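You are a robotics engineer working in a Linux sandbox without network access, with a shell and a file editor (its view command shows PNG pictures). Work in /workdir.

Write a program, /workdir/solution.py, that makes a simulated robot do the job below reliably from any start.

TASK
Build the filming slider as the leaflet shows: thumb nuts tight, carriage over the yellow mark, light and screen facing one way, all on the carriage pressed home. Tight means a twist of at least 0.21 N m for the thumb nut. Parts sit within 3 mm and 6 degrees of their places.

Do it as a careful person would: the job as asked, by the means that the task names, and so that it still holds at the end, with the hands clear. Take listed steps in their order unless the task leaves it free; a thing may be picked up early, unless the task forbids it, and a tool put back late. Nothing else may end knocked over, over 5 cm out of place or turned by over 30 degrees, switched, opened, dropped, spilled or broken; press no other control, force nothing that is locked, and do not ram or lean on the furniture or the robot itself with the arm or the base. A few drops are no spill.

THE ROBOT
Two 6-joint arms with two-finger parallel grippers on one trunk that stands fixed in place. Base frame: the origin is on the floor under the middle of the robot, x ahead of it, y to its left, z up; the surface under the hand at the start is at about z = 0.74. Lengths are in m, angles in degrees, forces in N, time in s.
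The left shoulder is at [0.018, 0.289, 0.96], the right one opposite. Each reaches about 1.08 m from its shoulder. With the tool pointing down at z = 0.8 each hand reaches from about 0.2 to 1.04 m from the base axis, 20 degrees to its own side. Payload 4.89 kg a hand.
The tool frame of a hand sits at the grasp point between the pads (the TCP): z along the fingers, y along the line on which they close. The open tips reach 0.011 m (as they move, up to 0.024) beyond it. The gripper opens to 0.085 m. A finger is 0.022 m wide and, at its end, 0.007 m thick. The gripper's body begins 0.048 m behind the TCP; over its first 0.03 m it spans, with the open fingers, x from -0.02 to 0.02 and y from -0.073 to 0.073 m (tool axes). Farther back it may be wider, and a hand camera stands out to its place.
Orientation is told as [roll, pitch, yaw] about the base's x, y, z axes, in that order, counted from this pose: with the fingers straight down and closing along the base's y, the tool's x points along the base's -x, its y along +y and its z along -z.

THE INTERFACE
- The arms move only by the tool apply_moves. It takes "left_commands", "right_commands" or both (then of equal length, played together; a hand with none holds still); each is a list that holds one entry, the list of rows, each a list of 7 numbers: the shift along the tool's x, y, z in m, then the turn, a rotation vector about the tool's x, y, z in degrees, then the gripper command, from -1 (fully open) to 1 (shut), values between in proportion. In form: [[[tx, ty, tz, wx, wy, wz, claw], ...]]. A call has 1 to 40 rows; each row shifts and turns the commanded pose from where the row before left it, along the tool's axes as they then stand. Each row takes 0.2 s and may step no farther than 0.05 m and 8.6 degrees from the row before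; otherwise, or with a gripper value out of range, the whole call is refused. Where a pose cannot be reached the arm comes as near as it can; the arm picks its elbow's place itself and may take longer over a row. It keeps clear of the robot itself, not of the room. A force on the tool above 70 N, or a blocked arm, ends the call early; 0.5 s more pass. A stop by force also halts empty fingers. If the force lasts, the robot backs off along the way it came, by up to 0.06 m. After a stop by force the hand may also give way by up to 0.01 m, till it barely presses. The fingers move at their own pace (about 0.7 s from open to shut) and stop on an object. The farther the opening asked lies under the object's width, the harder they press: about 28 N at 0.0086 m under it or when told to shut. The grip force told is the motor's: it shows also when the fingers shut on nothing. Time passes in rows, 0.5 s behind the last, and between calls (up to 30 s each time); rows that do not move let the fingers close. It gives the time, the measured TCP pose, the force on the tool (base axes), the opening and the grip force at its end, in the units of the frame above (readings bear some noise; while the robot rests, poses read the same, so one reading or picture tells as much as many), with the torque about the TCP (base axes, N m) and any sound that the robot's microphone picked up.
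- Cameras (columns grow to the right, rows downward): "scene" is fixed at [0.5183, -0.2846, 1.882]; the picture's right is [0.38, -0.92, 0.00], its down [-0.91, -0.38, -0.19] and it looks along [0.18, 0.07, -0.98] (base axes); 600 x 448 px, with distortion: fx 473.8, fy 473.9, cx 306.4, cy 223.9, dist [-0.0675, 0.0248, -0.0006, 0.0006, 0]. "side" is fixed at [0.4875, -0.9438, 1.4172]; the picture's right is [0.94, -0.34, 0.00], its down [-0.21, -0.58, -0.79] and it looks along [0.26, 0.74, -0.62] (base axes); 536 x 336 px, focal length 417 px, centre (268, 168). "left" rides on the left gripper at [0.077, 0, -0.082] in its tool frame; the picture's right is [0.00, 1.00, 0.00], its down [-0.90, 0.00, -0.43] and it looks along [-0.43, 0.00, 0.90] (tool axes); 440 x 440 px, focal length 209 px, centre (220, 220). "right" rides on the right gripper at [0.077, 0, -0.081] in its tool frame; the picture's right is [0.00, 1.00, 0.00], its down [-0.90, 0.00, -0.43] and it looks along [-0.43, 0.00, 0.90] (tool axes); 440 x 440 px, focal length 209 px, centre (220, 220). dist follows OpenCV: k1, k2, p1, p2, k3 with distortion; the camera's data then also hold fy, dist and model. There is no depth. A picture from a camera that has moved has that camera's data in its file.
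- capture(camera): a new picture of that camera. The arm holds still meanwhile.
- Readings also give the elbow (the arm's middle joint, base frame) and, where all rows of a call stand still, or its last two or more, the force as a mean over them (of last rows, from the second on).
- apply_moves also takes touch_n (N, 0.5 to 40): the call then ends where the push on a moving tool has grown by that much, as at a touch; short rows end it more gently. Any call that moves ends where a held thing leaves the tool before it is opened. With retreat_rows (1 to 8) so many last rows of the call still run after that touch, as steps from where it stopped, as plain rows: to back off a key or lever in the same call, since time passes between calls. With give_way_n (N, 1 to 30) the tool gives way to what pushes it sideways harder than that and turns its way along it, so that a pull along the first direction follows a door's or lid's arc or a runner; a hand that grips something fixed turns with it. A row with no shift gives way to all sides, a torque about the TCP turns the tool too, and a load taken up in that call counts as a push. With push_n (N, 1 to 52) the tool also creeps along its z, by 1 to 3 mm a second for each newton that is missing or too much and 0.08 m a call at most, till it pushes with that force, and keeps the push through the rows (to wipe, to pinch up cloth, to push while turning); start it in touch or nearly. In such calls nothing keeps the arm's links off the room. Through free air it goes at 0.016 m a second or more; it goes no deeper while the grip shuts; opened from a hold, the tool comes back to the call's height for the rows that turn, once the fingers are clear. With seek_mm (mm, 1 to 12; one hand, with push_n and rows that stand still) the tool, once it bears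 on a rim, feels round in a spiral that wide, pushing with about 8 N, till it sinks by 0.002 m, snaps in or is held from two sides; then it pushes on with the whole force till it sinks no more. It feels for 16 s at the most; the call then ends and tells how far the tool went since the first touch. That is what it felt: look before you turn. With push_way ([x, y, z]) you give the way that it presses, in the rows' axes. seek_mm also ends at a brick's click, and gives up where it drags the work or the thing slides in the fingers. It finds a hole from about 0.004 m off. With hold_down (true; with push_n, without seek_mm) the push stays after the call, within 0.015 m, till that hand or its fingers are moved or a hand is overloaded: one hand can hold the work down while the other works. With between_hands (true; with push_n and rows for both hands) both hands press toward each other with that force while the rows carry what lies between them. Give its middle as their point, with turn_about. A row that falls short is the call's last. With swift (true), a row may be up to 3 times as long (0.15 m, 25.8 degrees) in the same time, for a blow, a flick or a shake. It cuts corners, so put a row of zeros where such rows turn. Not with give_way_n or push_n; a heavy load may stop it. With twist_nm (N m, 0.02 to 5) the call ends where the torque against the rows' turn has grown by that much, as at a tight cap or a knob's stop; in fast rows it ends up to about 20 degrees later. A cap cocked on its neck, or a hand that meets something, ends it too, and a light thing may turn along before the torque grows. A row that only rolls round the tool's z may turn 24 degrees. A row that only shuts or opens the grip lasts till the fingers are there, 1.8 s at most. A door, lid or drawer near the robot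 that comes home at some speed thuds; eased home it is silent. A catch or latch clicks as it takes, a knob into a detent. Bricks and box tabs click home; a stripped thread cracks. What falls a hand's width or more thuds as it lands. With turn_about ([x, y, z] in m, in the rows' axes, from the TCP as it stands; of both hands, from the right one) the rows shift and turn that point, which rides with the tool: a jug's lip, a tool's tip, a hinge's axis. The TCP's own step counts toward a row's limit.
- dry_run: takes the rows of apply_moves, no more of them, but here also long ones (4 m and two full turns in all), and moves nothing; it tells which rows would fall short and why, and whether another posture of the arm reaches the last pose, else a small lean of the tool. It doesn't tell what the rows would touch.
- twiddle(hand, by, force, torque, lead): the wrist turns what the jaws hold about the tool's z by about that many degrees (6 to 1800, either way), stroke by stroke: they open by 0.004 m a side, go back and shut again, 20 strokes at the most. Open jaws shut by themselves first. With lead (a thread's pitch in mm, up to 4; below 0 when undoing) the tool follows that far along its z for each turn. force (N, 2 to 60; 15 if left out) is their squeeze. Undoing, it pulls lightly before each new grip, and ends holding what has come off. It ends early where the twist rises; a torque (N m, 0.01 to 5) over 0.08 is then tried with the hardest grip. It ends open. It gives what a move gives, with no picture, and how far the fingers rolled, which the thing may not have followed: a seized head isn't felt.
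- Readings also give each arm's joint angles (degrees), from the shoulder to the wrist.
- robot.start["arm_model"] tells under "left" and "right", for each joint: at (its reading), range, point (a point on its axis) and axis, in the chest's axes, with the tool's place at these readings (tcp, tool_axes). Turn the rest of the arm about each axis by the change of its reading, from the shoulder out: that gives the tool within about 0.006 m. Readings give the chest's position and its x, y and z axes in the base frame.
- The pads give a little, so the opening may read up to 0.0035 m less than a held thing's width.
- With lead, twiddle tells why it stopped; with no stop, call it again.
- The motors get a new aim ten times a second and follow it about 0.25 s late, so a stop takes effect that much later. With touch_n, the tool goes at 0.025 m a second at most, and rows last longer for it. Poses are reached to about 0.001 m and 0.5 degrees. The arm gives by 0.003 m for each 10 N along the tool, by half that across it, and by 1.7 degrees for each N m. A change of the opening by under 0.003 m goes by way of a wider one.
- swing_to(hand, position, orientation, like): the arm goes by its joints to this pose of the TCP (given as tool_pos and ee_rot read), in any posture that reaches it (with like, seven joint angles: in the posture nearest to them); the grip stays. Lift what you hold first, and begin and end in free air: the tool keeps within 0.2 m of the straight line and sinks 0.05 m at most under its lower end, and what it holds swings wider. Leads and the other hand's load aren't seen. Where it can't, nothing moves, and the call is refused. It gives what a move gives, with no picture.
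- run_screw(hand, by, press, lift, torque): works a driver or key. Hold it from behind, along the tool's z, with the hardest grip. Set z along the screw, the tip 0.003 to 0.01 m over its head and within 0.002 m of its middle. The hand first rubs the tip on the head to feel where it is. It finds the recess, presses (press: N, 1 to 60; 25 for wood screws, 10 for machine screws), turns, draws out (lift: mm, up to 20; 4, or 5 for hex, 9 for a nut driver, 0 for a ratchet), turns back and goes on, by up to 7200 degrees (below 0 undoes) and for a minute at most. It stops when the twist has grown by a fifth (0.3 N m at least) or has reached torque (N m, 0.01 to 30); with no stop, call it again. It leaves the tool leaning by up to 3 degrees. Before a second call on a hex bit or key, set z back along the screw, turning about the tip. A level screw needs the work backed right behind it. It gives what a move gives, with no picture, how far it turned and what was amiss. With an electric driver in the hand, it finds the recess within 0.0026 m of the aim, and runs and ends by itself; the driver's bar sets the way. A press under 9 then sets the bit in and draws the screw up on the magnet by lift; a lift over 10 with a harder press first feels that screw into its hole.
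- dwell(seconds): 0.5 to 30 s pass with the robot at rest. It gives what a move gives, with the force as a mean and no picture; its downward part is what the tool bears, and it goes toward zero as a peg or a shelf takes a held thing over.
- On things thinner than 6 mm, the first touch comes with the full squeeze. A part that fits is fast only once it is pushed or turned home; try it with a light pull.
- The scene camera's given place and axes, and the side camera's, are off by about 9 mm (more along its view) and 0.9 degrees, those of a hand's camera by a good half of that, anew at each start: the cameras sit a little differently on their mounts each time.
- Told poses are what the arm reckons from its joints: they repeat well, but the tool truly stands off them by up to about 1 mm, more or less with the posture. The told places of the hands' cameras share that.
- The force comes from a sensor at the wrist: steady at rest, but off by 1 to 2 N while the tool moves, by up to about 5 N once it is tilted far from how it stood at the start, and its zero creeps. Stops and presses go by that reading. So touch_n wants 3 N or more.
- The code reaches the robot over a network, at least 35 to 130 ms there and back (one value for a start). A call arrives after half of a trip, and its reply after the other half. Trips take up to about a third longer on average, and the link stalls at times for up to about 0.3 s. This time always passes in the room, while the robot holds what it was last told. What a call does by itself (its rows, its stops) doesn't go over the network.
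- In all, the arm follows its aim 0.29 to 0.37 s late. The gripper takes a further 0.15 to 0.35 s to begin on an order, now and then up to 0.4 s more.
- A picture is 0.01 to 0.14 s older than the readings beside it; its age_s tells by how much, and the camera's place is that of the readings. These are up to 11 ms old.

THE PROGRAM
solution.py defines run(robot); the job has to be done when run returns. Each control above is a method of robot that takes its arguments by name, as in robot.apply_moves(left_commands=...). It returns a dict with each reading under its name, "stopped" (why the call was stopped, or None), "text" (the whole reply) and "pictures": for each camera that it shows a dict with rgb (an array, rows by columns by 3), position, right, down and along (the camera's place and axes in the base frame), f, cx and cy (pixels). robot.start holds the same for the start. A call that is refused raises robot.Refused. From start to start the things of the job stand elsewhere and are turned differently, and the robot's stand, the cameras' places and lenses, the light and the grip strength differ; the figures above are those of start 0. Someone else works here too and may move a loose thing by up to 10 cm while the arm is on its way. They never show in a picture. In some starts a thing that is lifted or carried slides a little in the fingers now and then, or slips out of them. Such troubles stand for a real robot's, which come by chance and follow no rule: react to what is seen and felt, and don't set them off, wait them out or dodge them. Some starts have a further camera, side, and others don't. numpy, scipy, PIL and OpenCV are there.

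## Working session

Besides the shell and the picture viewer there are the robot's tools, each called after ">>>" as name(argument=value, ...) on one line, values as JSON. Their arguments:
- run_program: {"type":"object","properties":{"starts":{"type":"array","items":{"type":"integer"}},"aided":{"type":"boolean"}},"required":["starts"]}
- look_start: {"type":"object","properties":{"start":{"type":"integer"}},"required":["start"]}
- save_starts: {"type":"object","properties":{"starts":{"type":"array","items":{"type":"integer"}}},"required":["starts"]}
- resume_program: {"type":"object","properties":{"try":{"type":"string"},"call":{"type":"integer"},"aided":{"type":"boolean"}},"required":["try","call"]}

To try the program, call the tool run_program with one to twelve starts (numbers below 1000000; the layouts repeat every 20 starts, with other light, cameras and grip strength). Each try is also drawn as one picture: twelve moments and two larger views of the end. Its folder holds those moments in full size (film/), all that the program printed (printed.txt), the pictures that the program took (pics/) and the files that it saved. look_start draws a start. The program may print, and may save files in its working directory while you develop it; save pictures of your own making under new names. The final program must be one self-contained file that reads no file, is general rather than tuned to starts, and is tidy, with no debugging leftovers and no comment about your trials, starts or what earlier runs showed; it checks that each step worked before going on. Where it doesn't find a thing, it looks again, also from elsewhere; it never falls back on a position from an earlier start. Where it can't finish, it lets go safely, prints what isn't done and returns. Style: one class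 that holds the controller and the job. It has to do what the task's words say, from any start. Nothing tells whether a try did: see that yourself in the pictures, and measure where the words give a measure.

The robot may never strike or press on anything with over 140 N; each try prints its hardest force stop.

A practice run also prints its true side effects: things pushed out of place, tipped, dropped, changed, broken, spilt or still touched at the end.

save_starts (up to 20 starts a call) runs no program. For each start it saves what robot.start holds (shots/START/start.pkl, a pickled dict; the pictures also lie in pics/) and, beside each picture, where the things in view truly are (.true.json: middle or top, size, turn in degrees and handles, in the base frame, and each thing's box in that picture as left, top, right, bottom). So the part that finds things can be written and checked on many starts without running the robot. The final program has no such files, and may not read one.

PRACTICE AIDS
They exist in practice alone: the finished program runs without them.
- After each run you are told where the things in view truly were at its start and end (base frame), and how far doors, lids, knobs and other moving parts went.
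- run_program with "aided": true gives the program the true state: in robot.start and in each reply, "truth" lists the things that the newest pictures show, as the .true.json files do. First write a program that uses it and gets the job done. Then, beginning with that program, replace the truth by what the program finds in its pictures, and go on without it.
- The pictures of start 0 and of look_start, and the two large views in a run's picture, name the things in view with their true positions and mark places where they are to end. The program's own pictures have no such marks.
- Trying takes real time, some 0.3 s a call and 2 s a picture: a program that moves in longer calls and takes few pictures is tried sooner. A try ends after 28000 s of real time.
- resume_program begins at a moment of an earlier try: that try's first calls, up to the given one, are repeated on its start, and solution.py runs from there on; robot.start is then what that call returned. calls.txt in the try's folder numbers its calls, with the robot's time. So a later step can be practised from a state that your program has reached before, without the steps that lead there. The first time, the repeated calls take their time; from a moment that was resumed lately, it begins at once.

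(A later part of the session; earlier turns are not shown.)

View /workdir/runs/024_start34/film.png

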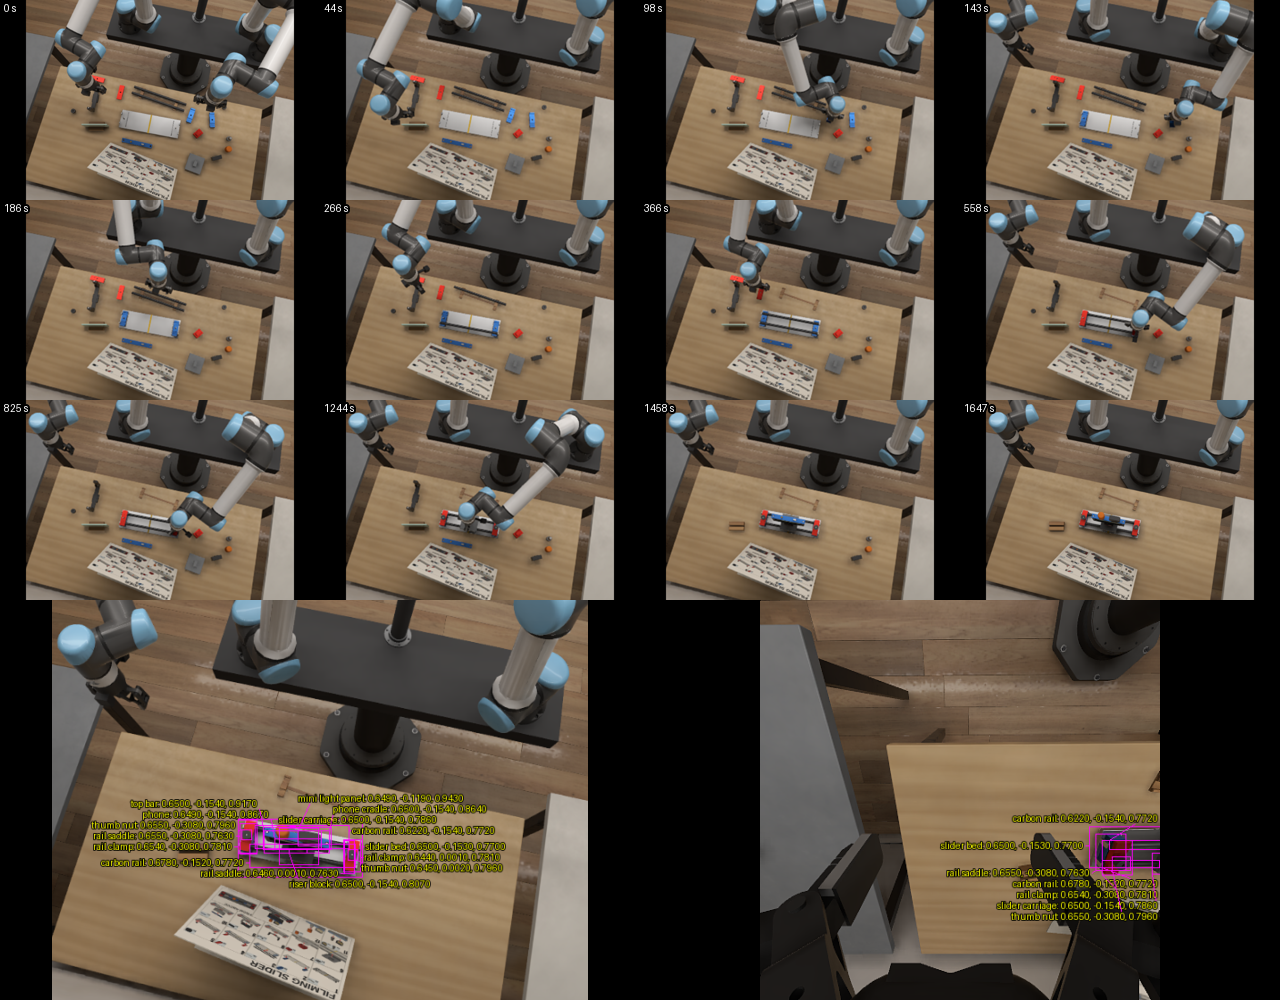

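```bash
cd /workdir; for s in 19 34 22 27; do echo "== $s"; grep -n -B4 -A2 "pop" runs/024_start$s/log.txt | grep -v "^--" | cut -c1-230 | head -14; done; grep -E "twidd|^STEP" runs/024_start34/log.txt | cut -c1-220
```

```text
== 19
609-   #324 924.0 apply r 3  (0.5995 -0.0551 0.8414) F (-0.4 -0.4 -0.2) T (0.09 -0.07 0.03) w 0.036 33.7 
610-   #325 925.4 apply r 3  (0.5996 -0.055 0.8412) F (-0.2 -0.6 3.1) T (0.13 -0.04 0.04) w 0.036 33.1 
611-   #326 926.7 apply r 3  (0.5995 -0.055 0.8412) F (-0.3 -0.3 3) T (0.06 -0.05 0.03) w 0.036 33.5 
612-   #327 928.1 apply r 3  (0.5991 -0.0547 0.8398) F (0.6 -2.6 3.5) T (0.1 0.01 0.02) w 0.036 33.5 
613:      >  (heard: snap, pop)
614:pressed True 4.4 [-0.72 -0.49 -0.48 | 0.06 -0.15 -0.15] (snap pop)
615-   #328 930.5 apply r 2  (0.5991 -0.0547 0.8398) F (-0.7 -0.4 0.1) T (0.06 -0.09 0.04) w 0.0476 0.1 
616-   #329 933.6 apply r 12  (0.5999 -0.054 0.9516) F (-0.8 -0.6 -0.5) T (0.07 -0.08 0.02) w 0.0476 0 
== 34
820-   #439 1443.7 apply r 3  (0.6506 -0.1555 0.9342) F (-0.5 -0.5 1.8) T (0.05 -0.04 -0.02) w 0.0241 21.9 
821-   #440 1445.0 apply r 3  (0.6504 -0.1555 0.9338) F (-0.3 -0.3 2.6) T (0.04 0.02 -0.01) w 0.0241 21.9 
822-   #441 1446.2 apply r 3  (0.6504 -0.1555 0.9338) F (-0.4 0 2.8) T (0 0 -0.01) w 0.0241 22.2 
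823-   #442 1447.5 apply r 3  (0.6503 -0.1552 0.9331) F (-1 -0.1 3) T (-0.04 -0.05 0) w 0.0241 21.9 
824:      >  (heard: snap, pop)
825:pressed True 4.3 [0.10 -0.04 0.51 | -0.27 0.28 -0.33] (snap pop)
826-   #443 1449.2 apply r 2  (0.6503 -0.1552 0.9331) F (-0.5 -0.3 -0.1) T (0.02 -0.01 -0.01) w 0.0356 0.1 
827-   #444 1450.6 apply r 4  (0.6501 -0.155 0.9648) F (0.1 -0.3 -0.5) T (0.04 0.07 -0.03) w 0.0356 0 
== 22
684-   #368 999.5 apply r 3  (0.5876 -0.1527 0.8405) F (1.9 -0.5 3.6) T (0.01 0.22 -0.02) w 0.0361 27.2 
685-   #369 1000.8 apply r 3  (0.5876 -0.1527 0.8405) F (1.8 -0.3 3.7) T (0 0.21 -0.02) w 0.0361 27.4 
686-   #370 1002.0 apply r 3  (0.5876 -0.1527 0.8404) F (1.9 -0.4 4.3) T (0.04 0.25 -0.03) w 0.0361 27.9 
687-   #371 1003.3 apply r 3  (0.5873 -0.1527 0.8394) F (0.5 -0.9 5) T (-0.03 0.14 -0.02) w 0.0361 27.4 
688:      >  (heard: snap, pop)
689:pressed True 4.9 [-0.10 0.05 0.07 | -0.23 0.09 -0.00] (snap pop)
690-   #372 1005.2 apply r 2  (0.5873 -0.1528 0.8394) F (1.4 -0.4 1.4) T (0.1 0.19 -0.01) w 0.0475 0.2 
691-   #373 1008.2 apply r 12  (0.5871 -0.1519 0.9523) F (1.6 0.2 1.3) T (0.02 0.21 -0.02) w 0.0475 0 
== 27
780-   #412 1034.7 apply r 26 {'touch_n': 3.5} (0.6955 -0.0757 0.9327) F (-0.4 0.1 1) T (-0.05 -0.03 0.01) w 0.0241 28.8 
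781-down [-0.26 0.34 2.11 | 0.20 0.01 -0.01] ()
782-   #413 1035.9 apply r 3  (0.6955 -0.0758 0.9324) F (-0.4 -0.2 2.1) T (-0.01 -0.04 0.01) w 0.0241 28.6 
783-   #414 1037.2 apply r 3  (0.6956 -0.0757 0.9314) F (-0.1 0.1 0.6) T (-0.09 0.02 0.02) w 0.0241 28.7 
784:      >  (heard: snap, pop)
785:pressed True 1.7 [-0.26 0.44 0.81 | 0.20 0.01 -0.01] (snap pop)
786-   #415 1038.7 apply r 2  (0.6956 -0.0757 0.9315) F (-0.3 -0.3 0.4) T (0.05 -0.04 0.01) w 0.0354 0.2 
787-   #416 1040.2 apply r 4  (0.6954 -0.0758 0.9674) F (-1 -0.3 -0.3) T (0.03 -0.15 -0.02) w 0.0354 0.1 
STEP saddle right (-7.833 3.1e-14 2.469e-13) 6.581
STEP saddle left (11.8 1.644e-13 1.122e-12) 6.374
STEP rail right (82.82 -5.157e-12 3.204e-14) 8.153
STEP rail right (82.76 -3.388e-12 1.269e-14) 8.173
STEP rail right (82.96 -1.086e-12 -1.352e-16) 8.173
STEP clamp right (0.4242 6.291e-13 1.516e-13) 6.361
STEP clamp right (-92.1 -22 -4.963e-13) 34.01
STEP nut left (8.522e-16 -1.347e-14 3.102e-14) 5.94
   #259 558.4 twidd l 0 {'by': 1800, 'force': 15, 'torque': 0.3, 'lead': 1.0} (0.6452 0.0013 0.8201) F (1.5 0.4 0.7) T (-0.06 0.21 -0.02) w 0.0421 0.1 
   #260 622.0 twidd l 0 {'by': 1800, 'force': 15, 'torque': 0.3, 'lead': 1.0} (0.6459 0.0014 0.8185) F (0.5 0.3 1.1) T (-0.04 0.05 -0.04) w 0.0425 0.1 
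   #261 692.6 twidd l 0 {'by': 1800, 'force': 15, 'torque': 0.3, 'lead': 1.0} (0.6452 0.001 0.8164) F (0.7 0.7 -0.5) T (-0.1 0.11 -0.02) w 0.0418 0.1 
   #262 760.7 twidd l 0 {'by': 1800, 'force': 15, 'torque': 0.3, 'lead': 1.0} (0.6456 0.0014 0.8156) F (0.8 0.6 0.5) T (-0.08 0.12 -0.01) w 0.0418 0 
   #263 824.7 twidd l 0 {'by': 1800, 'force': 15, 'torque': 0.3, 'lead': 1.0} (0.6449 0.0004 0.8148) F (0.3 1 -0.4) T (-0.14 0.06 -0.05) w 0.0418 0.2 
   #264 911.0 twidd l 0 {'by': 1800, 'force': 15, 'torque': 0.3, 'lead': 1.0} (0.6437 -0 0.8142) F (0.7 0.4 -0.2) T (-0.04 0.11 -0.03) w 0.0418 0 
   #265 947.3 twidd l 0 {'by': 1800, 'force': 15, 'torque': 0.3, 'lead': 1.0} (0.644 0.0021 0.8122) F (1 1 -0.1) T (-0.12 0.15 -0.03) w 0.041 0 the twist at the wrist rose to the torque asked for
STEP nut right (-40 -4.5e-14 9.272e-14) 6.107
   #295 1055.6 twidd r 0 {'by': 1800, 'force': 15, 'torque': 0.3, 'lead': 1.0} (0.6559 -0.3085 0.8205) F (-0.1 0 -0.2) T (0.01 0.04 0) w 0.0418 0 
   #296 1118.3 twidd r 0 {'by': 1800, 'force': 15, 'torque': 0.3, 'lead': 1.0} (0.6559 -0.3086 0.8187) F (0.1 0.4 -0.1) T (-0.05 0.07 -0.01) w 0.0418 0 
   #297 1181.5 twidd r 0 {'by': 1800, 'force': 15, 'torque': 0.3, 'lead': 1.0} (0.6559 -0.3091 0.8177) F (0 -0.2 0) T (0.03 0.05 -0.02) w 0.0418 0 
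   #298 1208.7 twidd r 0 {'by': 1800, 'force': 15, 'torque': 0.3, 'lead': 1.0} (0.6554 -0.3084 0.8185) F (0.1 0 0.1) T (-0.01 0.05 -0.02) w 0.0418 0 the twist at the wrist rose to the torque asked for
STEP carriage left (-8.028 -5.799e-13 -1.558e-12) 2.074
STEP riser left (-37.67 2.634e-13 2.442e-12) 2.324
STEP cradle right (5.058 -8 -5.104e-12) 15.67
STEP phone right (-77.06 -2.823e-12 9.177e-12) 3.747
STEP bar right (90.41 -1.314e-12 -1.273e-12) 3.356
STEP light left (-64.3 4.034e-13 3.999e-12) 3.336
STEP microphone left (8.522e-16 -2.396e-13 7.268e-13) 6.888
STEP windscreen left (-9.977e-15 -5.816e-14 3.384e-13) 7.882
```

```bash
cd /workdir; grep -A1 -E "twidd" runs/024_start34/log.txt | cut -c1-420 | head -30; for r in runs/02[1-4]*; do echo -n "$r: "; awk '/^STEP nut/{if(n)printf "%d ",c; n=1;c=0} /twidd/{c++} END{print c}' $r/log.txt; done; sed -n '/^STEP nut left/,/twidd/p' runs/024_start34/log.txt | cut -c1-200 | tail -32
```

```text
   #259 558.4 twidd l 0 {'by': 1800, 'force': 15, 'torque': 0.3, 'lead': 1.0} (0.6452 0.0013 0.8201) F (1.5 0.4 0.7) T (-0.06 0.21 -0.02) w 0.0421 0.1 
      >  (fingers rolled: 1050.0 strokes: 7)
   #260 622.0 twidd l 0 {'by': 1800, 'force': 15, 'torque': 0.3, 'lead': 1.0} (0.6459 0.0014 0.8185) F (0.5 0.3 1.1) T (-0.04 0.05 -0.04) w 0.0425 0.1 
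      >  (fingers rolled: 900.0 strokes: 6)
   #261 692.6 twidd l 0 {'by': 1800, 'force': 15, 'torque': 0.3, 'lead': 1.0} (0.6452 0.001 0.8164) F (0.7 0.7 -0.5) T (-0.1 0.11 -0.02) w 0.0418 0.1 
      >  (fingers rolled: 431.0 strokes: 8)
   #262 760.7 twidd l 0 {'by': 1800, 'force': 15, 'torque': 0.3, 'lead': 1.0} (0.6456 0.0014 0.8156) F (0.8 0.6 0.5) T (-0.08 0.12 -0.01) w 0.0418 0 
      >  (fingers rolled: 791.0 strokes: 6)
   #263 824.7 twidd l 0 {'by': 1800, 'force': 15, 'torque': 0.3, 'lead': 1.0} (0.6449 0.0004 0.8148) F (0.3 1 -0.4) T (-0.14 0.06 -0.05) w 0.0418 0.2 
      >  (fingers rolled: 536.0 strokes: 6)
   #264 911.0 twidd l 0 {'by': 1800, 'force': 15, 'torque': 0.3, 'lead': 1.0} (0.6437 -0 0.8142) F (0.7 0.4 -0.2) T (-0.04 0.11 -0.03) w 0.0418 0 
      >  (fingers rolled: 603.0 strokes: 9)
   #265 947.3 twidd l 0 {'by': 1800, 'force': 15, 'torque': 0.3, 'lead': 1.0} (0.644 0.0021 0.8122) F (1 1 -0.1) T (-0.12 0.15 -0.03) w 0.041 0 the twist at the wrist rose to the torque asked for
      >  (fingers rolled: 265.0 strokes: 5 stopped: the twist at the wrist rose to the torque asked for)
--
   #295 1055.6 twidd r 0 {'by': 1800, 'force': 15, 'torque': 0.3, 'lead': 1.0} (0.6559 -0.3085 0.8205) F (-0.1 0 -0.2) T (0.01 0.04 0) w 0.0418 0 
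      >  (fingers rolled: 1050.0 strokes: 7)
   #296 1118.3 twidd r 0 {'by': 1800, 'force': 15, 'torque': 0.3, 'lead': 1.0} (0.6559 -0.3086 0.8187) F (0.1 0.4 -0.1) T (-0.05 0.07 -0.01) w 0.0418 0 
      >  (fingers rolled: 900.0 strokes: 6)
   #297 1181.5 twidd r 0 {'by': 1800, 'force': 15, 'torque': 0.3, 'lead': 1.0} (0.6559 -0.3091 0.8177) F (0 -0.2 0) T (0.03 0.05 -0.02) w 0.0418 0 
      >  (fingers rolled: 673.0 strokes: 6)
   #298 1208.7 twidd r 0 {'by': 1800, 'force': 15, 'torque': 0.3, 'lead': 1.0} (0.6554 -0.3084 0.8185) F (0.1 0 0.1) T (-0.01 0.05 -0.02) w 0.0418 0 the twist at the wrist rose to the torque asked for
      >  (fingers rolled: 124.0 strokes: 4 stopped: the twist at the wrist rose to the torque asked for)
runs/021_start1: 
runs/021_start4: 
runs/021_start5: 
runs/021_start6: 
runs/022_start0: 7 7 7 7 7 7
runs/022_start10: 7 7 7 7 7 7
runs/022_start12: 7 7 7 7 7 7
runs/022_start13: 7 7 7 7 7
runs/022_start14: 7 7 7 7 7
runs/022_start15: 7 7 7 7 7 7
runs/022_start7: 7 0 7 7 7 7
runs/022_start8: 7 8 7 7 7 7
runs/023_start0: 0 3 3
runs/023_start10: 3 3
runs/023_start13: 3 3
runs/023_start14: 3 3
runs/024_start19: 3 3
runs/024_start22: 0 3 3
runs/024_start27: 3 3
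runs/024_start34: 7 4
sight nut 0.6022 (0.8571 89)
   #244 471.1 apply l 2  (0.4541 0.2623 0.7853) F (0.8 0 0.3) T (0.01 0.13 -0.03) w 0.0389 0 
   #245 472.6 apply l 4 {'touch_n': 7} (0.4541 0.2622 0.7689) F (1 0.5 -0.2) T (-0.07 0.15 -0.03) w 0.0389 0.1 
   #246 473.4 apply l 1  (0.4538 0.2634 0.7689) F (0.8 0.9 -0.7) T (-0.13 0.12 -0.02) w 0.0389 0 
   #247 474.8 apply l 2  (0.4538 0.2634 0.769) F (-0.1 0.3 -0.3) T (-0.05 0 -0.01) w 0.0281 21.8 
   #248 look left 
match (0.7765 65)
grasped 0.0281 [-0.71 0.51 -0.00 | 0.00 0.00 0.00] [0.10 0.08 0.14 | 0.09 -0.05 0.42]
   #249 476.6 apply l 5  (0.4537 0.2634 0.8039) F (0.5 0.7 0) T (-0.09 0.09 -0.02) w 0.0281 22 
   #250 480.0 apply l 14  (0.6459 0.0014 0.8648) F (0.4 0.5 -0.1) T (-0.06 0.05 -0.04) w 0.0281 21.8 
   #251 481.7 apply l 5 {'touch_n': 5} (0.6459 0.0013 0.8542) F (0.7 0.7 0.6) T (-0.09 0.1 -0.02) w 0.0281 22 
   #252 look left 
hold 0.828 [0.02 0.00 0.02 | 0.00 0.00 0.00]
hold 0.8364 [-0.01 0.01 0.22 | 0.00 0.00 -0.00]
hold 0.8327 [-0.17 0.03 0.41 | 0.00 0.14 -0.00]
bed [0.30 0.34 0.10 | -0.00 -0.05 0.11] (0.7648 424)
gauge 0.6897
hover [-0.42 0.15 38.18 | -0.19 -0.07 -0.33]
   #253 484.2 apply l 7 {'touch_n': 5} (0.6463 0.0008 0.8367) F (0.6 1 0.3) T (-0.14 0.08 0) w 0.0281 22 
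   #254 look left 
hold 0.8707 [0.02 0.01 0.02 | 0.00 0.00 0.00]
bed [0.27 -0.13 0.16 | 0.01 -0.06 -0.04] (0.7765 369)
gauge 0.7279
hover [0.11 0.26 20.84 | -0.20 -0.06 0.21]
   #255 485.7 apply l 3 {'touch_n': 5} (0.6462 0.0007 0.8336) F (1.1 -0.2 0.2) T (0.02 0.16 -0.03) w 0.0281 21.7 
near [0.11 0.38 17.74 | 0.26 0.13 0.21]
   #256 491.0 apply l 33 {'touch_n': 3.5} (0.6457 0.0007 0.8226) F (-0.8 0.9 -0.7) T (-0.12 0.06 -0.02) w 0.0281 22 stopped in row 24 (left hand): the force on the tool changed by as muc
down [0.12 -0.14 6.74 | 0.21 0.05 0.21] ()
   #257 492.3 apply l 3  (0.6457 0.0007 0.8226) F (0.1 0.7 0.8) T (-0.11 0.08 -0.02) w 0.0281 21.8 
   #258 493.5 apply l 3  (0.6457 0.0007 0.8226) F (0.3 0.8 3.4) T (-0.11 0.12 -0.03) w 0.0281 22.2 
pressed True 3.2 [0.12 -0.14 6.74 | 0.21 0.05 0.21] ()
   #259 558.4 twidd l 0 {'by': 1800, 'force': 15, 'torque': 0.3, 'lead': 1.0} (0.6452 0.0013 0.8201) F (1.5 0.4 0.7) T (-0.06 0.21 -0.02) w 0.0421 0.1 
```

```bash
cd /workdir; ls runs/024_start34; sed -n 255,270p runs/024_start34/calls.txt | cut -c1-400
```

```text
calls.txt
film
film.png
log.txt
pics
printed.txt
record.pkl
solution.py
255 485.7 s apply_moves
256 491.0 s apply_moves
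257 492.3 s apply_moves
258 493.5 s apply_moves
259 558.4 s twiddle
260 622.0 s twiddle
261 692.6 s twiddle
262 760.7 s twiddle
263 824.7 s twiddle
264 911.0 s twiddle
265 947.3 s twiddle
266 947.4 s capture
267 949.2 s apply_moves
268 950.5 s apply_moves
269 952.1 s apply_moves
270 952.2 s capture
```

```bash
cd /workdir; for r in runs/02[3-4]* runs/01*; do [ -f $r/log.txt ] && echo "$r $(grep -B0 -E 'apply . 2 .* w 0.028' $r/log.txt | head -1 | awk '{print $NF}') $(grep -oE 'rolled: [0-9.]+ strokes: [0-9]+' $r/log.txt | awk '{printf "%d/%d ",$2,$4}')"; done
cp solution.py /tmp/sol_024.py
cat > solution.py <<'EOF'
def run(robot):
    def row(deg, claw, n=3):
        r = robot.apply_moves(left_commands=[[[0, 0, 0, 0, 0, deg, claw]] + [[0, 0, 0, 0, 0, 0, claw]] * n])
        return r
    out = []
    def log(tag, r):
        out.append("%s yaw %.1f Tz %.2f F %s w %.4f %.0f" % (tag, r["left_ee_rot"][2], r["left_torque"][2], r["left_contact_force"], r["left_grip_width"], r["left_finger_force"]))
    log("start", robot.start)
    log("shut", row(0, 1))
    for k in range(8):
        log("on", row(4, 1))
    for k in range(14):
        log("undo", row(-6, 1))
    for k in range(24):
        log("on", row(4, 1))
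    log("open", row(0, 0))
    open("exp.txt", "w").write("\n".join(out))
EOF
```

```text
runs/023_start0 0.1 1050/7 900/6 277/4 1060/7 900/6 276/4 
runs/023_start10 29.2 1040/7 900/6 310/4 1050/7 910/6 278/4 
runs/023_start13 41.6 1040/7 900/6 301/4 1020/7 900/6 301/4 
runs/023_start14  1050/7 900/6 277/4 1050/7 900/6 277/4 
runs/024_start19 33.4 1060/7 900/6 282/4 1050/7 900/6 277/4 
runs/024_start22  1050/7 900/6 325/4 1040/7 900/6 434/5 
runs/024_start27  1040/7 900/6 281/4 1060/7 900/6 280/4 
runs/024_start34 21.8 1050/7 900/6 431/8 791/6 536/6 603/9 265/5 1050/7 900/6 673/6 124/4 
runs/010_start2  
runs/011_start2 42.9 1050/7 900/6 276/4 1040/7 900/6 302/4 
runs/012_start2  
runs/013_start2  
runs/014_start2  
runs/015_start2  
runs/016_start2  
runs/017_start0  
runs/017_start1 23.2 1060/7 900/6 282/4 1060/7 900/6 900/6 721/7 209/6 
runs/017_start13 41.7 1040/7 900/6 301/4 1040/7 900/6 276/4 
runs/017_start17 20.6 1050/7 900/6 278/4 1060/7 900/6 278/4 
runs/017_start4  
runs/017_start5 0.1 1040/7 900/6 278/4 1040/7 900/6 278/4 
runs/017_start6  1060/7 900/6 303/4 1050/7 900/6 277/4 
runs/017_start9 44.1 1060/7 900/6 277/4 1050/7 900/6 278/4 
runs/018_start6  
runs/019_start6  
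```

>>> resume_program(try="024_start34", call=261)

```text
start 34: the program ran to its end; ended at 763 s after 48 calls; force stops 0; side effects: none; picture: runs/025_start34/film.png
truly, at the start (base frame, m): slider bed middle [0.651, -0.154, 0.77], turned -88.0 degrees; rail saddle middle [0.548, 0.074, 0.75], turned -98.0 degrees; carbon rail middle [0.468, -0.133, 0.751], turned -97.0 degrees; rail clamp middle [0.5, -0.373, 0.746], turned 91.0 degrees; rail saddle middle [0.547, 0.204, 0.75], turned 102.0 degrees; carbon rail middle [0.508, -0.138, 0.751], turned -97.0 degrees; rail clamp middle [0.448, -0.538, 0.746], turned 178.0 degrees; slider carriage middle [0.819, 0.151, 0.755], turned -8.0 degrees; phone middle [0.734, -0.459, 0.779], turned -77.0 degrees; thumb nut middle [0.454, 0.263, 0.748], turned 103.0 degrees; thumb nut middle [0.677, -0.623, 0.748], turned 162.0 degrees; riser block middle [0.646, 0.136, 0.758], turned -38.0 degrees; phone cradle middle [0.57, -0.515, 0.791], turned -175.0 degrees; top bar middle [0.778, -0.201, 0.751], turned -90.0 degrees; mini light panel middle [0.762, 0.262, 0.766], turned -64.0 degrees; microphone middle [0.637, 0.32, 0.768], turned 56.0 degrees
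truly, at the end (base frame, m): slider bed middle [0.651, -0.154, 0.77], turned -88.0 degrees; rail saddle middle [0.656, -0.308, 0.763], turned -88.0 degrees; carbon rail middle [0.623, -0.154, 0.772], turned -88.0 degrees; rail clamp middle [0.645, 0.001, 0.781], turned 90.0 degrees; rail saddle middle [0.646, 0.001, 0.763], turned 92.0 degrees; carbon rail middle [0.679, -0.152, 0.772], turned -88.0 degrees; rail clamp middle [0.655, -0.308, 0.782], turned -89.0 degrees; slider carriage middle [0.819, 0.151, 0.755], turned -8.0 degrees; phone middle [0.734, -0.459, 0.779], turned -77.0 degrees; thumb nut middle [0.645, 0.001, 0.796], turned -33.0 degrees; thumb nut middle [0.677, -0.623, 0.748], turned 162.0 degrees; riser block middle [0.646, 0.136, 0.758], turned -38.0 degrees; phone cradle middle [0.57, -0.515, 0.791], turned -178.0 degrees; top bar middle [0.778, -0.201, 0.751], turned -90.0 degrees; mini light panel middle [0.762, 0.262, 0.766], turned -64.0 degrees; microphone middle [0.637, 0.32, 0.768], turned 56.0 degrees
```

```bash
cd /workdir; cat runs/025_start34/exp.txt; echo; sed -n '/^STEP nut/,/^placed nut/p' runs/017_start1/log.txt | grep -E -A1 "twidd|^pressed" | cut -c1-250
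```

```text
start yaw -108.9 Tz -0.02 F [0.7, 0.7, -0.5] w 0.0418 0
shut yaw -109.0 Tz -0.06 F [1.2, 0.2, -0.5] w 0.0274 22
on yaw -112.7 Tz 0.11 F [2.7, -0.2, -0.2] w 0.0274 22
on yaw -116.7 Tz 0.12 F [0.2, 2.0, 0.9] w 0.0274 22
on yaw -121.0 Tz 0.09 F [1.1, 0.6, 0.7] w 0.0277 22
on yaw -124.8 Tz 0.10 F [-0.5, 1.7, 1.9] w 0.0281 22
on yaw -128.8 Tz 0.07 F [-0.5, 1.5, 1.4] w 0.0281 22
on yaw -132.8 Tz 0.05 F [1.4, 0.8, 0.6] w 0.0281 22
on yaw -136.9 Tz -0.02 F [0.9, 0.7, 0.2] w 0.0277 22
on yaw -140.8 Tz -0.04 F [0.4, 1.2, 1.7] w 0.0274 22
undo yaw -135.3 Tz -0.15 F [-0.6, 1.2, 1.2] w 0.0274 22
undo yaw -129.5 Tz -0.14 F [1.1, 0.4, 0.2] w 0.0274 22
undo yaw -123.2 Tz -0.12 F [-1.0, 1.0, 1.4] w 0.0274 22
undo yaw -117.4 Tz -0.10 F [-0.1, 0.9, 0.9] w 0.0274 22
undo yaw -111.3 Tz -0.09 F [0.4, 0.1, 0.6] w 0.0274 22
undo yaw -105.3 Tz -0.06 F [1.9, -0.6, 0.8] w 0.0274 22
undo yaw -99.3 Tz -0.08 F [-0.1, 0.4, 1.7] w 0.0274 22
undo yaw -93.1 Tz -0.07 F [-0.1, 0.8, 1.3] w 0.0274 22
undo yaw -87.2 Tz -0.04 F [1.6, 0.0, 0.0] w 0.0274 22
undo yaw -81.4 Tz -0.06 F [1.5, 0.7, -0.2] w 0.0274 22
undo yaw -75.4 Tz -0.07 F [0.1, 0.9, 1.2] w 0.0274 22
undo yaw -69.2 Tz -0.05 F [0.1, 0.1, 0.5] w 0.0274 22
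undo yaw -63.2 Tz -0.06 F [1.3, 0.2, 0.6] w 0.0274 22
undo yaw -57.1 Tz -0.01 F [1.3, 0.5, 0.6] w 0.0274 22
on yaw -61.1 Tz 0.00 F [0.5, 1.2, 0.9] w 0.0274 22
on yaw -65.0 Tz 0.02 F [0.8, 0.3, 0.7] w 0.0274 22
on yaw -69.1 Tz 0.00 F [1.7, 0.3, 0.3] w 0.0274 22
on yaw -72.9 Tz 0.02 F [1.6, 2.1, 0.9] w 0.0274 22
on yaw -76.9 Tz -0.02 F [0.7, 0.4, 0.2] w 0.0274 22
on yaw -81.1 Tz -0.01 F [0.0, 0.5, 1.6] w 0.0274 21
on yaw -85.2 Tz 0.00 F [1.1, 0.3, 0.7] w 0.0274 22
on yaw -89.1 Tz 0.00 F [1.4, 0.2, -0.3] w 0.0274 21
on yaw -92.9 Tz 0.03 F [1.5, 0.3, 0.2] w 0.0274 22
on yaw -97.1 Tz 0.02 F [1.1, -0.7, -0.3] w 0.0274 22
on yaw -100.9 Tz 0.02 F [0.1, 0.6, 0.9] w 0.0274 22
on yaw -104.8 Tz 0.02 F [1.5, 1.9, 0.7] w 0.0274 22
on yaw -108.9 Tz 0.03 F [2.0, 0.4, -0.4] w 0.0274 22
on yaw -113.0 Tz 0.07 F [-0.1, 1.1, 0.4] w 0.0274 22
on yaw -117.0 Tz 0.04 F [1.3, -0.1, 0.2] w 0.0266 22
on yaw -120.8 Tz 0.03 F [1.0, 0.5, 0.7] w 0.0274 22
on yaw -125.0 Tz 0.07 F [0.5, 1.0, 0.1] w 0.0274 22
on yaw -129.0 Tz 0.09 F [0.4, 1.6, 1.2] w 0.0274 22
on yaw -132.6 Tz 0.13 F [-0.1, 1.2, 1.4] w 0.0274 22
on yaw -136.8 Tz 0.10 F [0.0, 0.8, 0.9] w 0.0274 22
on yaw -140.8 Tz 0.13 F [0.2, 1.3, 1.2] w 0.0274 21
on yaw -144.7 Tz 0.10 F [1.7, 1.1, 0.5] w 0.0277 22
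on yaw -149.0 Tz 0.08 F [1.3, 0.6, 0.4] w 0.0281 22
on yaw -153.0 Tz 0.06 F [1.5, 0.4, 0.8] w 0.0281 21
open yaw -153.0 Tz -0.03 F [1.4, 0.5, 1.0] w 0.0432 0
pressed True 2.6 [0.33 0.77 6.72 | 0.10 0.09 -0.10] ()
   #292 622.1 twidd l 0 {'by': 1800, 'force': 15, 'torque': 0.3, 'lead': 1.0} (0.738 0.1255 0.8183) F (0 0 0.1) T (-0.01 -0.01 0.02) w 0.041 0 
      >  (fingers rolled: 1060.0 strokes: 7)
   #293 686.8 twidd l 0 {'by': 1800, 'force': 15, 'torque': 0.3, 'lead': 1.0} (0.7386 0.1265 0.8162) F (-1.2 0.4 0) T (-0.07 -0.17 0.02) w 0.0418 0 
      >  (fingers rolled: 900.0 strokes: 6)
   #294 724.2 twidd l 0 {'by': 1800, 'force': 15, 'torque': 0.3, 'lead': 1.0} (0.7383 0.1253 0.8158) F (-0.5 -0.4 0) T (0.03 -0.07 0.02) w 0.0418 0.1 the twist at the wrist rose to the torque asked for
      >  (fingers rolled: 282.0 strokes: 4 stopped: the twist at the wrist rose to the torque asked for)
--
pressed True 2.5 [0.11 -0.21 5.44 | -0.10 0.09 -0.06] ()
   #322 837.2 twidd r 0 {'by': 1800, 'force': 15, 'torque': 0.3, 'lead': 1.0} (0.7598 -0.1827 0.8203) F (-0.7 1 0.7) T (-0.13 -0.09 0.03) w 0.0421 0.1 
      >  (fingers rolled: 1060.0 strokes: 7)
   #323 901.6 twidd r 0 {'by': 1800, 'force': 15, 'torque': 0.3, 'lead': 1.0} (0.7592 -0.1826 0.818) F (-0.6 0.6 0.2) T (-0.07 -0.08 0.03) w 0.0418 0 
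      >  (fingers rolled: 900.0 strokes: 6)
   #324 971.7 twidd r 0 {'by': 1800, 'force': 15, 'torque': 0.3, 'lead': 1.0} (0.7593 -0.1827 0.8173) F (-1 0.6 0.5) T (-0.08 -0.14 0.04) w 0.0418 0 
      >  (fingers rolled: 900.0 strokes: 6)
   #325 1040.9 twidd r 0 {'by': 1800, 'force': 15, 'torque': 0.3, 'lead': 1.0} (0.7591 -0.1828 0.817) F (-0.5 0.2 0.4) T (-0.04 -0.07 0.04) w 0.0418 0 
      >  (fingers rolled: 721.0 strokes: 7)
   #326 1096.8 twidd r 0 {'by': 1800, 'force': 15, 'torque': 0.3, 'lead': 1.0} (0.7579 -0.183 0.8165) F (-0.7 0.8 0.2) T (-0.12 -0.09 0.04) w 0.0418 0.1 the twist at the wrist rose to the torque asked for
      >  (fingers rolled: 209.0 strokes: 6 stopped: the twist at the wrist rose to the torque asked for)
```

```bash
cd /workdir; grep -E "twidd" runs/023_start13/log.txt | cut -c1-200
cat > solution.py <<'EOF'
def run(robot):
    hand = "left" if robot.start["left_tool_pos"][2] < 0.9 else "right"
    def row(deg, claw, n=3):
        return robot.apply_moves(**{hand + "_commands": [[[0, 0, 0, 0, 0, deg, claw]] + [[0, 0, 0, 0, 0, 0, claw]] * n]})
    out = []
    def log(tag, r):
        out.append("%s yaw %.1f Tz %.2f F %s w %.4f %.0f" % (tag, r[hand + "_ee_rot"][2], r[hand + "_torque"][2], r[hand + "_contact_force"], r[hand + "_grip_width"], r[hand + "_finger_force"]))
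    log("start", robot.start)
    log("shut", row(0, 1))
    for k in range(4):
        log("on", row(2, 1, 0))
    for k in range(20):
        log("undo", row(-6, 1, 0))
    for k in range(36):
        log("on", row(4, 1, 0))
    log("wait", row(0, 1, 10))
    log("wait", row(0, 1, 30))
    log("open", row(0, 0))
    open("exp.txt", "w").write("\n".join(out))
EOF
```

```text
   #231 490.8 twidd l 0 {'by': 1800, 'force': 15, 'torque': 0.3, 'lead': 1.0} (0.6435 -0.0224 0.8212) F (-0.7 0.4 0.3) T (-0.05 -0.12 0.01) w 0.0416 0.1 
   #232 556.6 twidd l 0 {'by': 1800, 'force': 15, 'torque': 0.3, 'lead': 1.0} (0.6426 -0.0222 0.819) F (-0.4 0.4 0.4) T (-0.03 -0.09 0.01) w 0.0416 0.1 
   #233 594.8 twidd l 0 {'by': 1800, 'force': 15, 'torque': 0.3, 'lead': 1.0} (0.6428 -0.0226 0.8185) F (-0.6 0.6 0.6) T (-0.06 -0.12 -0.01) w 0.0412 0.1 the twist at the wrist rose to the torque aske
   #261 704.7 twidd r 0 {'by': 1800, 'force': 15, 'torque': 0.3, 'lead': 1.0} (0.6164 -0.3298 0.818) F (-0.2 0.1 0.6) T (-0.01 -0.02 0.02) w 0.0412 0 
   #262 769.7 twidd r 0 {'by': 1800, 'force': 15, 'torque': 0.3, 'lead': 1.0} (0.6164 -0.3301 0.8167) F (0 -0.1 0.1) T (0.02 0.01 0) w 0.0412 0 
   #263 807.6 twidd r 0 {'by': 1800, 'force': 15, 'torque': 0.3, 'lead': 1.0} (0.6155 -0.3302 0.816) F (-0.3 -0.5 0.6) T (0.09 -0.04 0.02) w 0.0412 0 the twist at the wrist rose to the torque asked fo
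```

>>> resume_program(try="023_start13", call=233)

```text
start 13: the program ran to its end; ended at 666 s after 64 calls; force stops 0; side effects: none; picture: runs/026_start13/film.png
truly, at the start (base frame, m): slider bed middle [0.63, -0.177, 0.77], turned -95.0 degrees; rail saddle middle [0.487, 0.099, 0.75], turned -96.0 degrees; carbon rail middle [0.479, -0.144, 0.751], turned -91.0 degrees; rail clamp middle [0.516, -0.452, 0.746], turned -2.0 degrees; rail saddle middle [0.605, 0.14, 0.75], turned 62.0 degrees; carbon rail middle [0.519, -0.145, 0.751], turned -91.0 degrees; rail clamp middle [0.53, -0.576, 0.746], turned 107.0 degrees; slider carriage middle [0.628, 0.327, 0.755], turned 44.0 degrees; phone middle [0.692, -0.448, 0.779], turned -92.0 degrees; thumb nut middle [0.706, 0.229, 0.748], turned 95.0 degrees; thumb nut middle [0.46, -0.361, 0.748], turned -29.0 degrees; riser block middle [0.699, 0.121, 0.758], turned -33.0 degrees; phone cradle middle [0.625, -0.465, 0.791], turned -90.0 degrees; top bar middle [0.768, -0.223, 0.751], turned 98.0 degrees; mini light panel middle [0.757, -0.021, 0.766], turned -77.0 degrees; microphone middle [0.484, 0.212, 0.768], turned 174.0 degrees
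truly, at the end (base frame, m): slider bed middle [0.63, -0.176, 0.77], turned -95.0 degrees; rail saddle middle [0.618, -0.331, 0.763], turned -95.0 degrees; carbon rail middle [0.602, -0.174, 0.772], turned -94.0 degrees; rail clamp middle [0.618, -0.33, 0.782], turned 84.0 degrees; rail saddle middle [0.643, -0.022, 0.763], turned 85.0 degrees; carbon rail middle [0.658, -0.18, 0.772], turned -95.0 degrees; rail clamp middle [0.642, -0.022, 0.781], turned 83.0 degrees; slider carriage middle [0.628, 0.327, 0.755], turned 44.0 degrees; phone middle [0.692, -0.448, 0.779], turned -92.0 degrees; thumb nut middle [0.643, -0.022, 0.796], turned -68.0 degrees; thumb nut middle [0.46, -0.361, 0.748], turned -29.0 degrees; riser block middle [0.699, 0.121, 0.758], turned -33.0 degrees; phone cradle middle [0.625, -0.465, 0.791], turned -90.0 degrees; top bar middle [0.768, -0.223, 0.751], turned 98.0 degrees; mini light panel middle [0.757, -0.021, 0.766], turned -77.0 degrees; microphone middle [0.484, 0.212, 0.768], turned 174.0 degrees
```

```bash
cd /workdir; cat $(ls -d runs/* | tail -1)/exp.txt; echo
```

```text
start yaw -85.9 Tz -0.01 F [-0.6, 0.6, 0.6] w 0.0412 0
shut yaw -85.9 Tz 0.03 F [1.3, 0.2, 0.9] w 0.0267 42
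on yaw -87.3 Tz 0.34 F [-0.6, -0.3, 0.4] w 0.0267 42
on yaw -89.3 Tz 0.31 F [-0.8, 0.7, 0.7] w 0.0272 42
on yaw -91.3 Tz 0.35 F [-0.1, 0.6, 0.5] w 0.0272 41
on yaw -93.2 Tz 0.41 F [-1.6, 0.3, 1.4] w 0.0272 42
undo yaw -88.4 Tz -0.28 F [0.8, 0.5, 0.7] w 0.0272 41
undo yaw -82.3 Tz -0.25 F [-0.6, 0.9, 1.0] w 0.0267 41
undo yaw -76.3 Tz -0.23 F [-0.9, 0.8, 0.6] w 0.0267 43
undo yaw -70.4 Tz -0.19 F [-0.9, 1.7, 1.4] w 0.0267 42
undo yaw -64.2 Tz -0.19 F [-1.6, 1.6, 1.8] w 0.0267 41
undo yaw -58.1 Tz -0.15 F [-1.2, 0.3, 0.6] w 0.0267 42
undo yaw -52.2 Tz -0.13 F [-0.7, 0.1, 0.3] w 0.0267 41
undo yaw -46.1 Tz -0.11 F [-1.3, 0.6, 0.6] w 0.0267 42
undo yaw -40.2 Tz -0.09 F [-1.1, 0.3, 1.4] w 0.0267 42
undo yaw -34.0 Tz -0.07 F [0.1, 0.3, 1.4] w 0.0267 42
undo yaw -28.0 Tz -0.10 F [-0.2, 0.8, 0.8] w 0.0267 42
undo yaw -22.1 Tz -0.10 F [0.4, 2.5, 0.9] w 0.0267 42
undo yaw -16.1 Tz -0.08 F [0.4, 3.4, 0.3] w 0.0267 42
undo yaw -10.1 Tz -0.07 F [0.3, 3.1, 1.0] w 0.0267 42
undo yaw -4.0 Tz -0.07 F [1.1, 3.8, 1.2] w 0.0267 42
undo yaw 2.0 Tz -0.07 F [0.8, 3.4, 0.6] w 0.0267 41
undo yaw 7.9 Tz -0.07 F [0.7, 3.3, 1.4] w 0.0267 42
undo yaw 14.0 Tz -0.06 F [0.7, 3.5, 0.2] w 0.0267 42
undo yaw 19.9 Tz -0.05 F [0.7, 3.9, 1.4] w 0.0267 42
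undo yaw 26.2 Tz -0.06 F [-0.1, 3.8, 1.5] w 0.0267 42
on yaw 22.5 Tz 0.05 F [1.2, 2.4, 1.1] w 0.0267 42
on yaw 18.3 Tz 0.06 F [0.8, 3.5, 0.6] w 0.0267 42
on yaw 14.4 Tz 0.02 F [0.8, 2.7, 0.6] w 0.0267 43
on yaw 10.4 Tz 0.06 F [0.5, 3.3, 0.5] w 0.0267 42
on yaw 6.4 Tz 0.06 F [1.0, 2.9, 0.7] w 0.0267 41
on yaw 2.4 Tz 0.07 F [0.6, 3.1, 0.6] w 0.0267 42
on yaw -1.6 Tz 0.06 F [0.4, 3.2, 0.6] w 0.0267 42
on yaw -5.7 Tz 0.08 F [0.0, 3.6, 1.4] w 0.0267 42
on yaw -9.7 Tz 0.08 F [3.4, 1.6, 0.7] w 0.0267 42
on yaw -13.7 Tz 0.07 F [3.3, 1.7, 0.4] w 0.0267 41
on yaw -17.8 Tz 0.08 F [3.6, 1.4, 0.6] w 0.0267 41
on yaw -21.7 Tz 0.09 F [2.8, 1.7, 0.6] w 0.0267 41
on yaw -25.7 Tz 0.09 F [-0.2, 0.0, 0.5] w 0.0267 42
on yaw -29.6 Tz 0.07 F [-0.5, 0.0, 0.4] w 0.0267 42
on yaw -33.6 Tz 0.09 F [-0.7, -0.6, 0.6] w 0.0267 42
on yaw -37.6 Tz 0.12 F [-0.5, -0.5, 0.4] w 0.0267 42
on yaw -41.6 Tz 0.11 F [-1.3, -0.3, 0.5] w 0.0267 42
on yaw -45.6 Tz 0.10 F [-1.1, -0.4, 0.5] w 0.0267 41
on yaw -49.5 Tz 0.10 F [-0.7, 0.0, 0.6] w 0.0267 42
on yaw -53.7 Tz 0.17 F [0.2, 1.0, 0.3] w 0.0267 42
on yaw -57.6 Tz 0.16 F [-0.2, 0.5, 0.5] w 0.0267 42
on yaw -61.6 Tz 0.19 F [-0.2, 1.3, 0.9] w 0.0267 42
on yaw -65.4 Tz 0.15 F [-2.2, -0.1, 1.0] w 0.0267 42
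on yaw -69.3 Tz 0.22 F [-1.6, 1.1, 1.6] w 0.0267 42
on yaw -73.3 Tz 0.24 F [-0.7, 0.1, 0.4] w 0.0267 42
on yaw -77.2 Tz 0.23 F [-0.9, -0.1, 0.3] w 0.0267 42
on yaw -81.3 Tz 0.31 F [0.4, -0.1, 0.2] w 0.0272 41
on yaw -85.1 Tz 0.35 F [-1.2, 0.1, 1.1] w 0.0272 42
on yaw -89.0 Tz 0.38 F [-1.4, 0.5, 1.4] w 0.0272 42
on yaw -92.9 Tz 0.38 F [-1.3, 0.4, 0.7] w 0.0272 42
on yaw -97.0 Tz 0.40 F [-1.7, 1.3, 1.3] w 0.0272 42
on yaw -100.9 Tz 0.44 F [0.3, -0.9, 0.5] w 0.0272 41
on yaw -104.8 Tz 0.47 F [-2.2, 0.8, 1.9] w 0.0272 42
on yaw -108.9 Tz 0.54 F [-1.8, 0.8, 1.3] w 0.0272 42
on yaw -112.8 Tz 0.55 F [0.3, -0.3, 0.9] w 0.0272 41
on yaw -116.9 Tz 0.58 F [0.2, -0.1, 0.7] w 0.0276 42
wait yaw -117.6 Tz 0.22 F [-0.1, 0.3, 1.0] w 0.0276 42
wait yaw -117.6 Tz 0.18 F [-2.7, 1.4, 0.9] w 0.0276 42
open yaw -117.6 Tz 0.00 F [-1.2, 0.3, 0.6] w 0.0424 0
```

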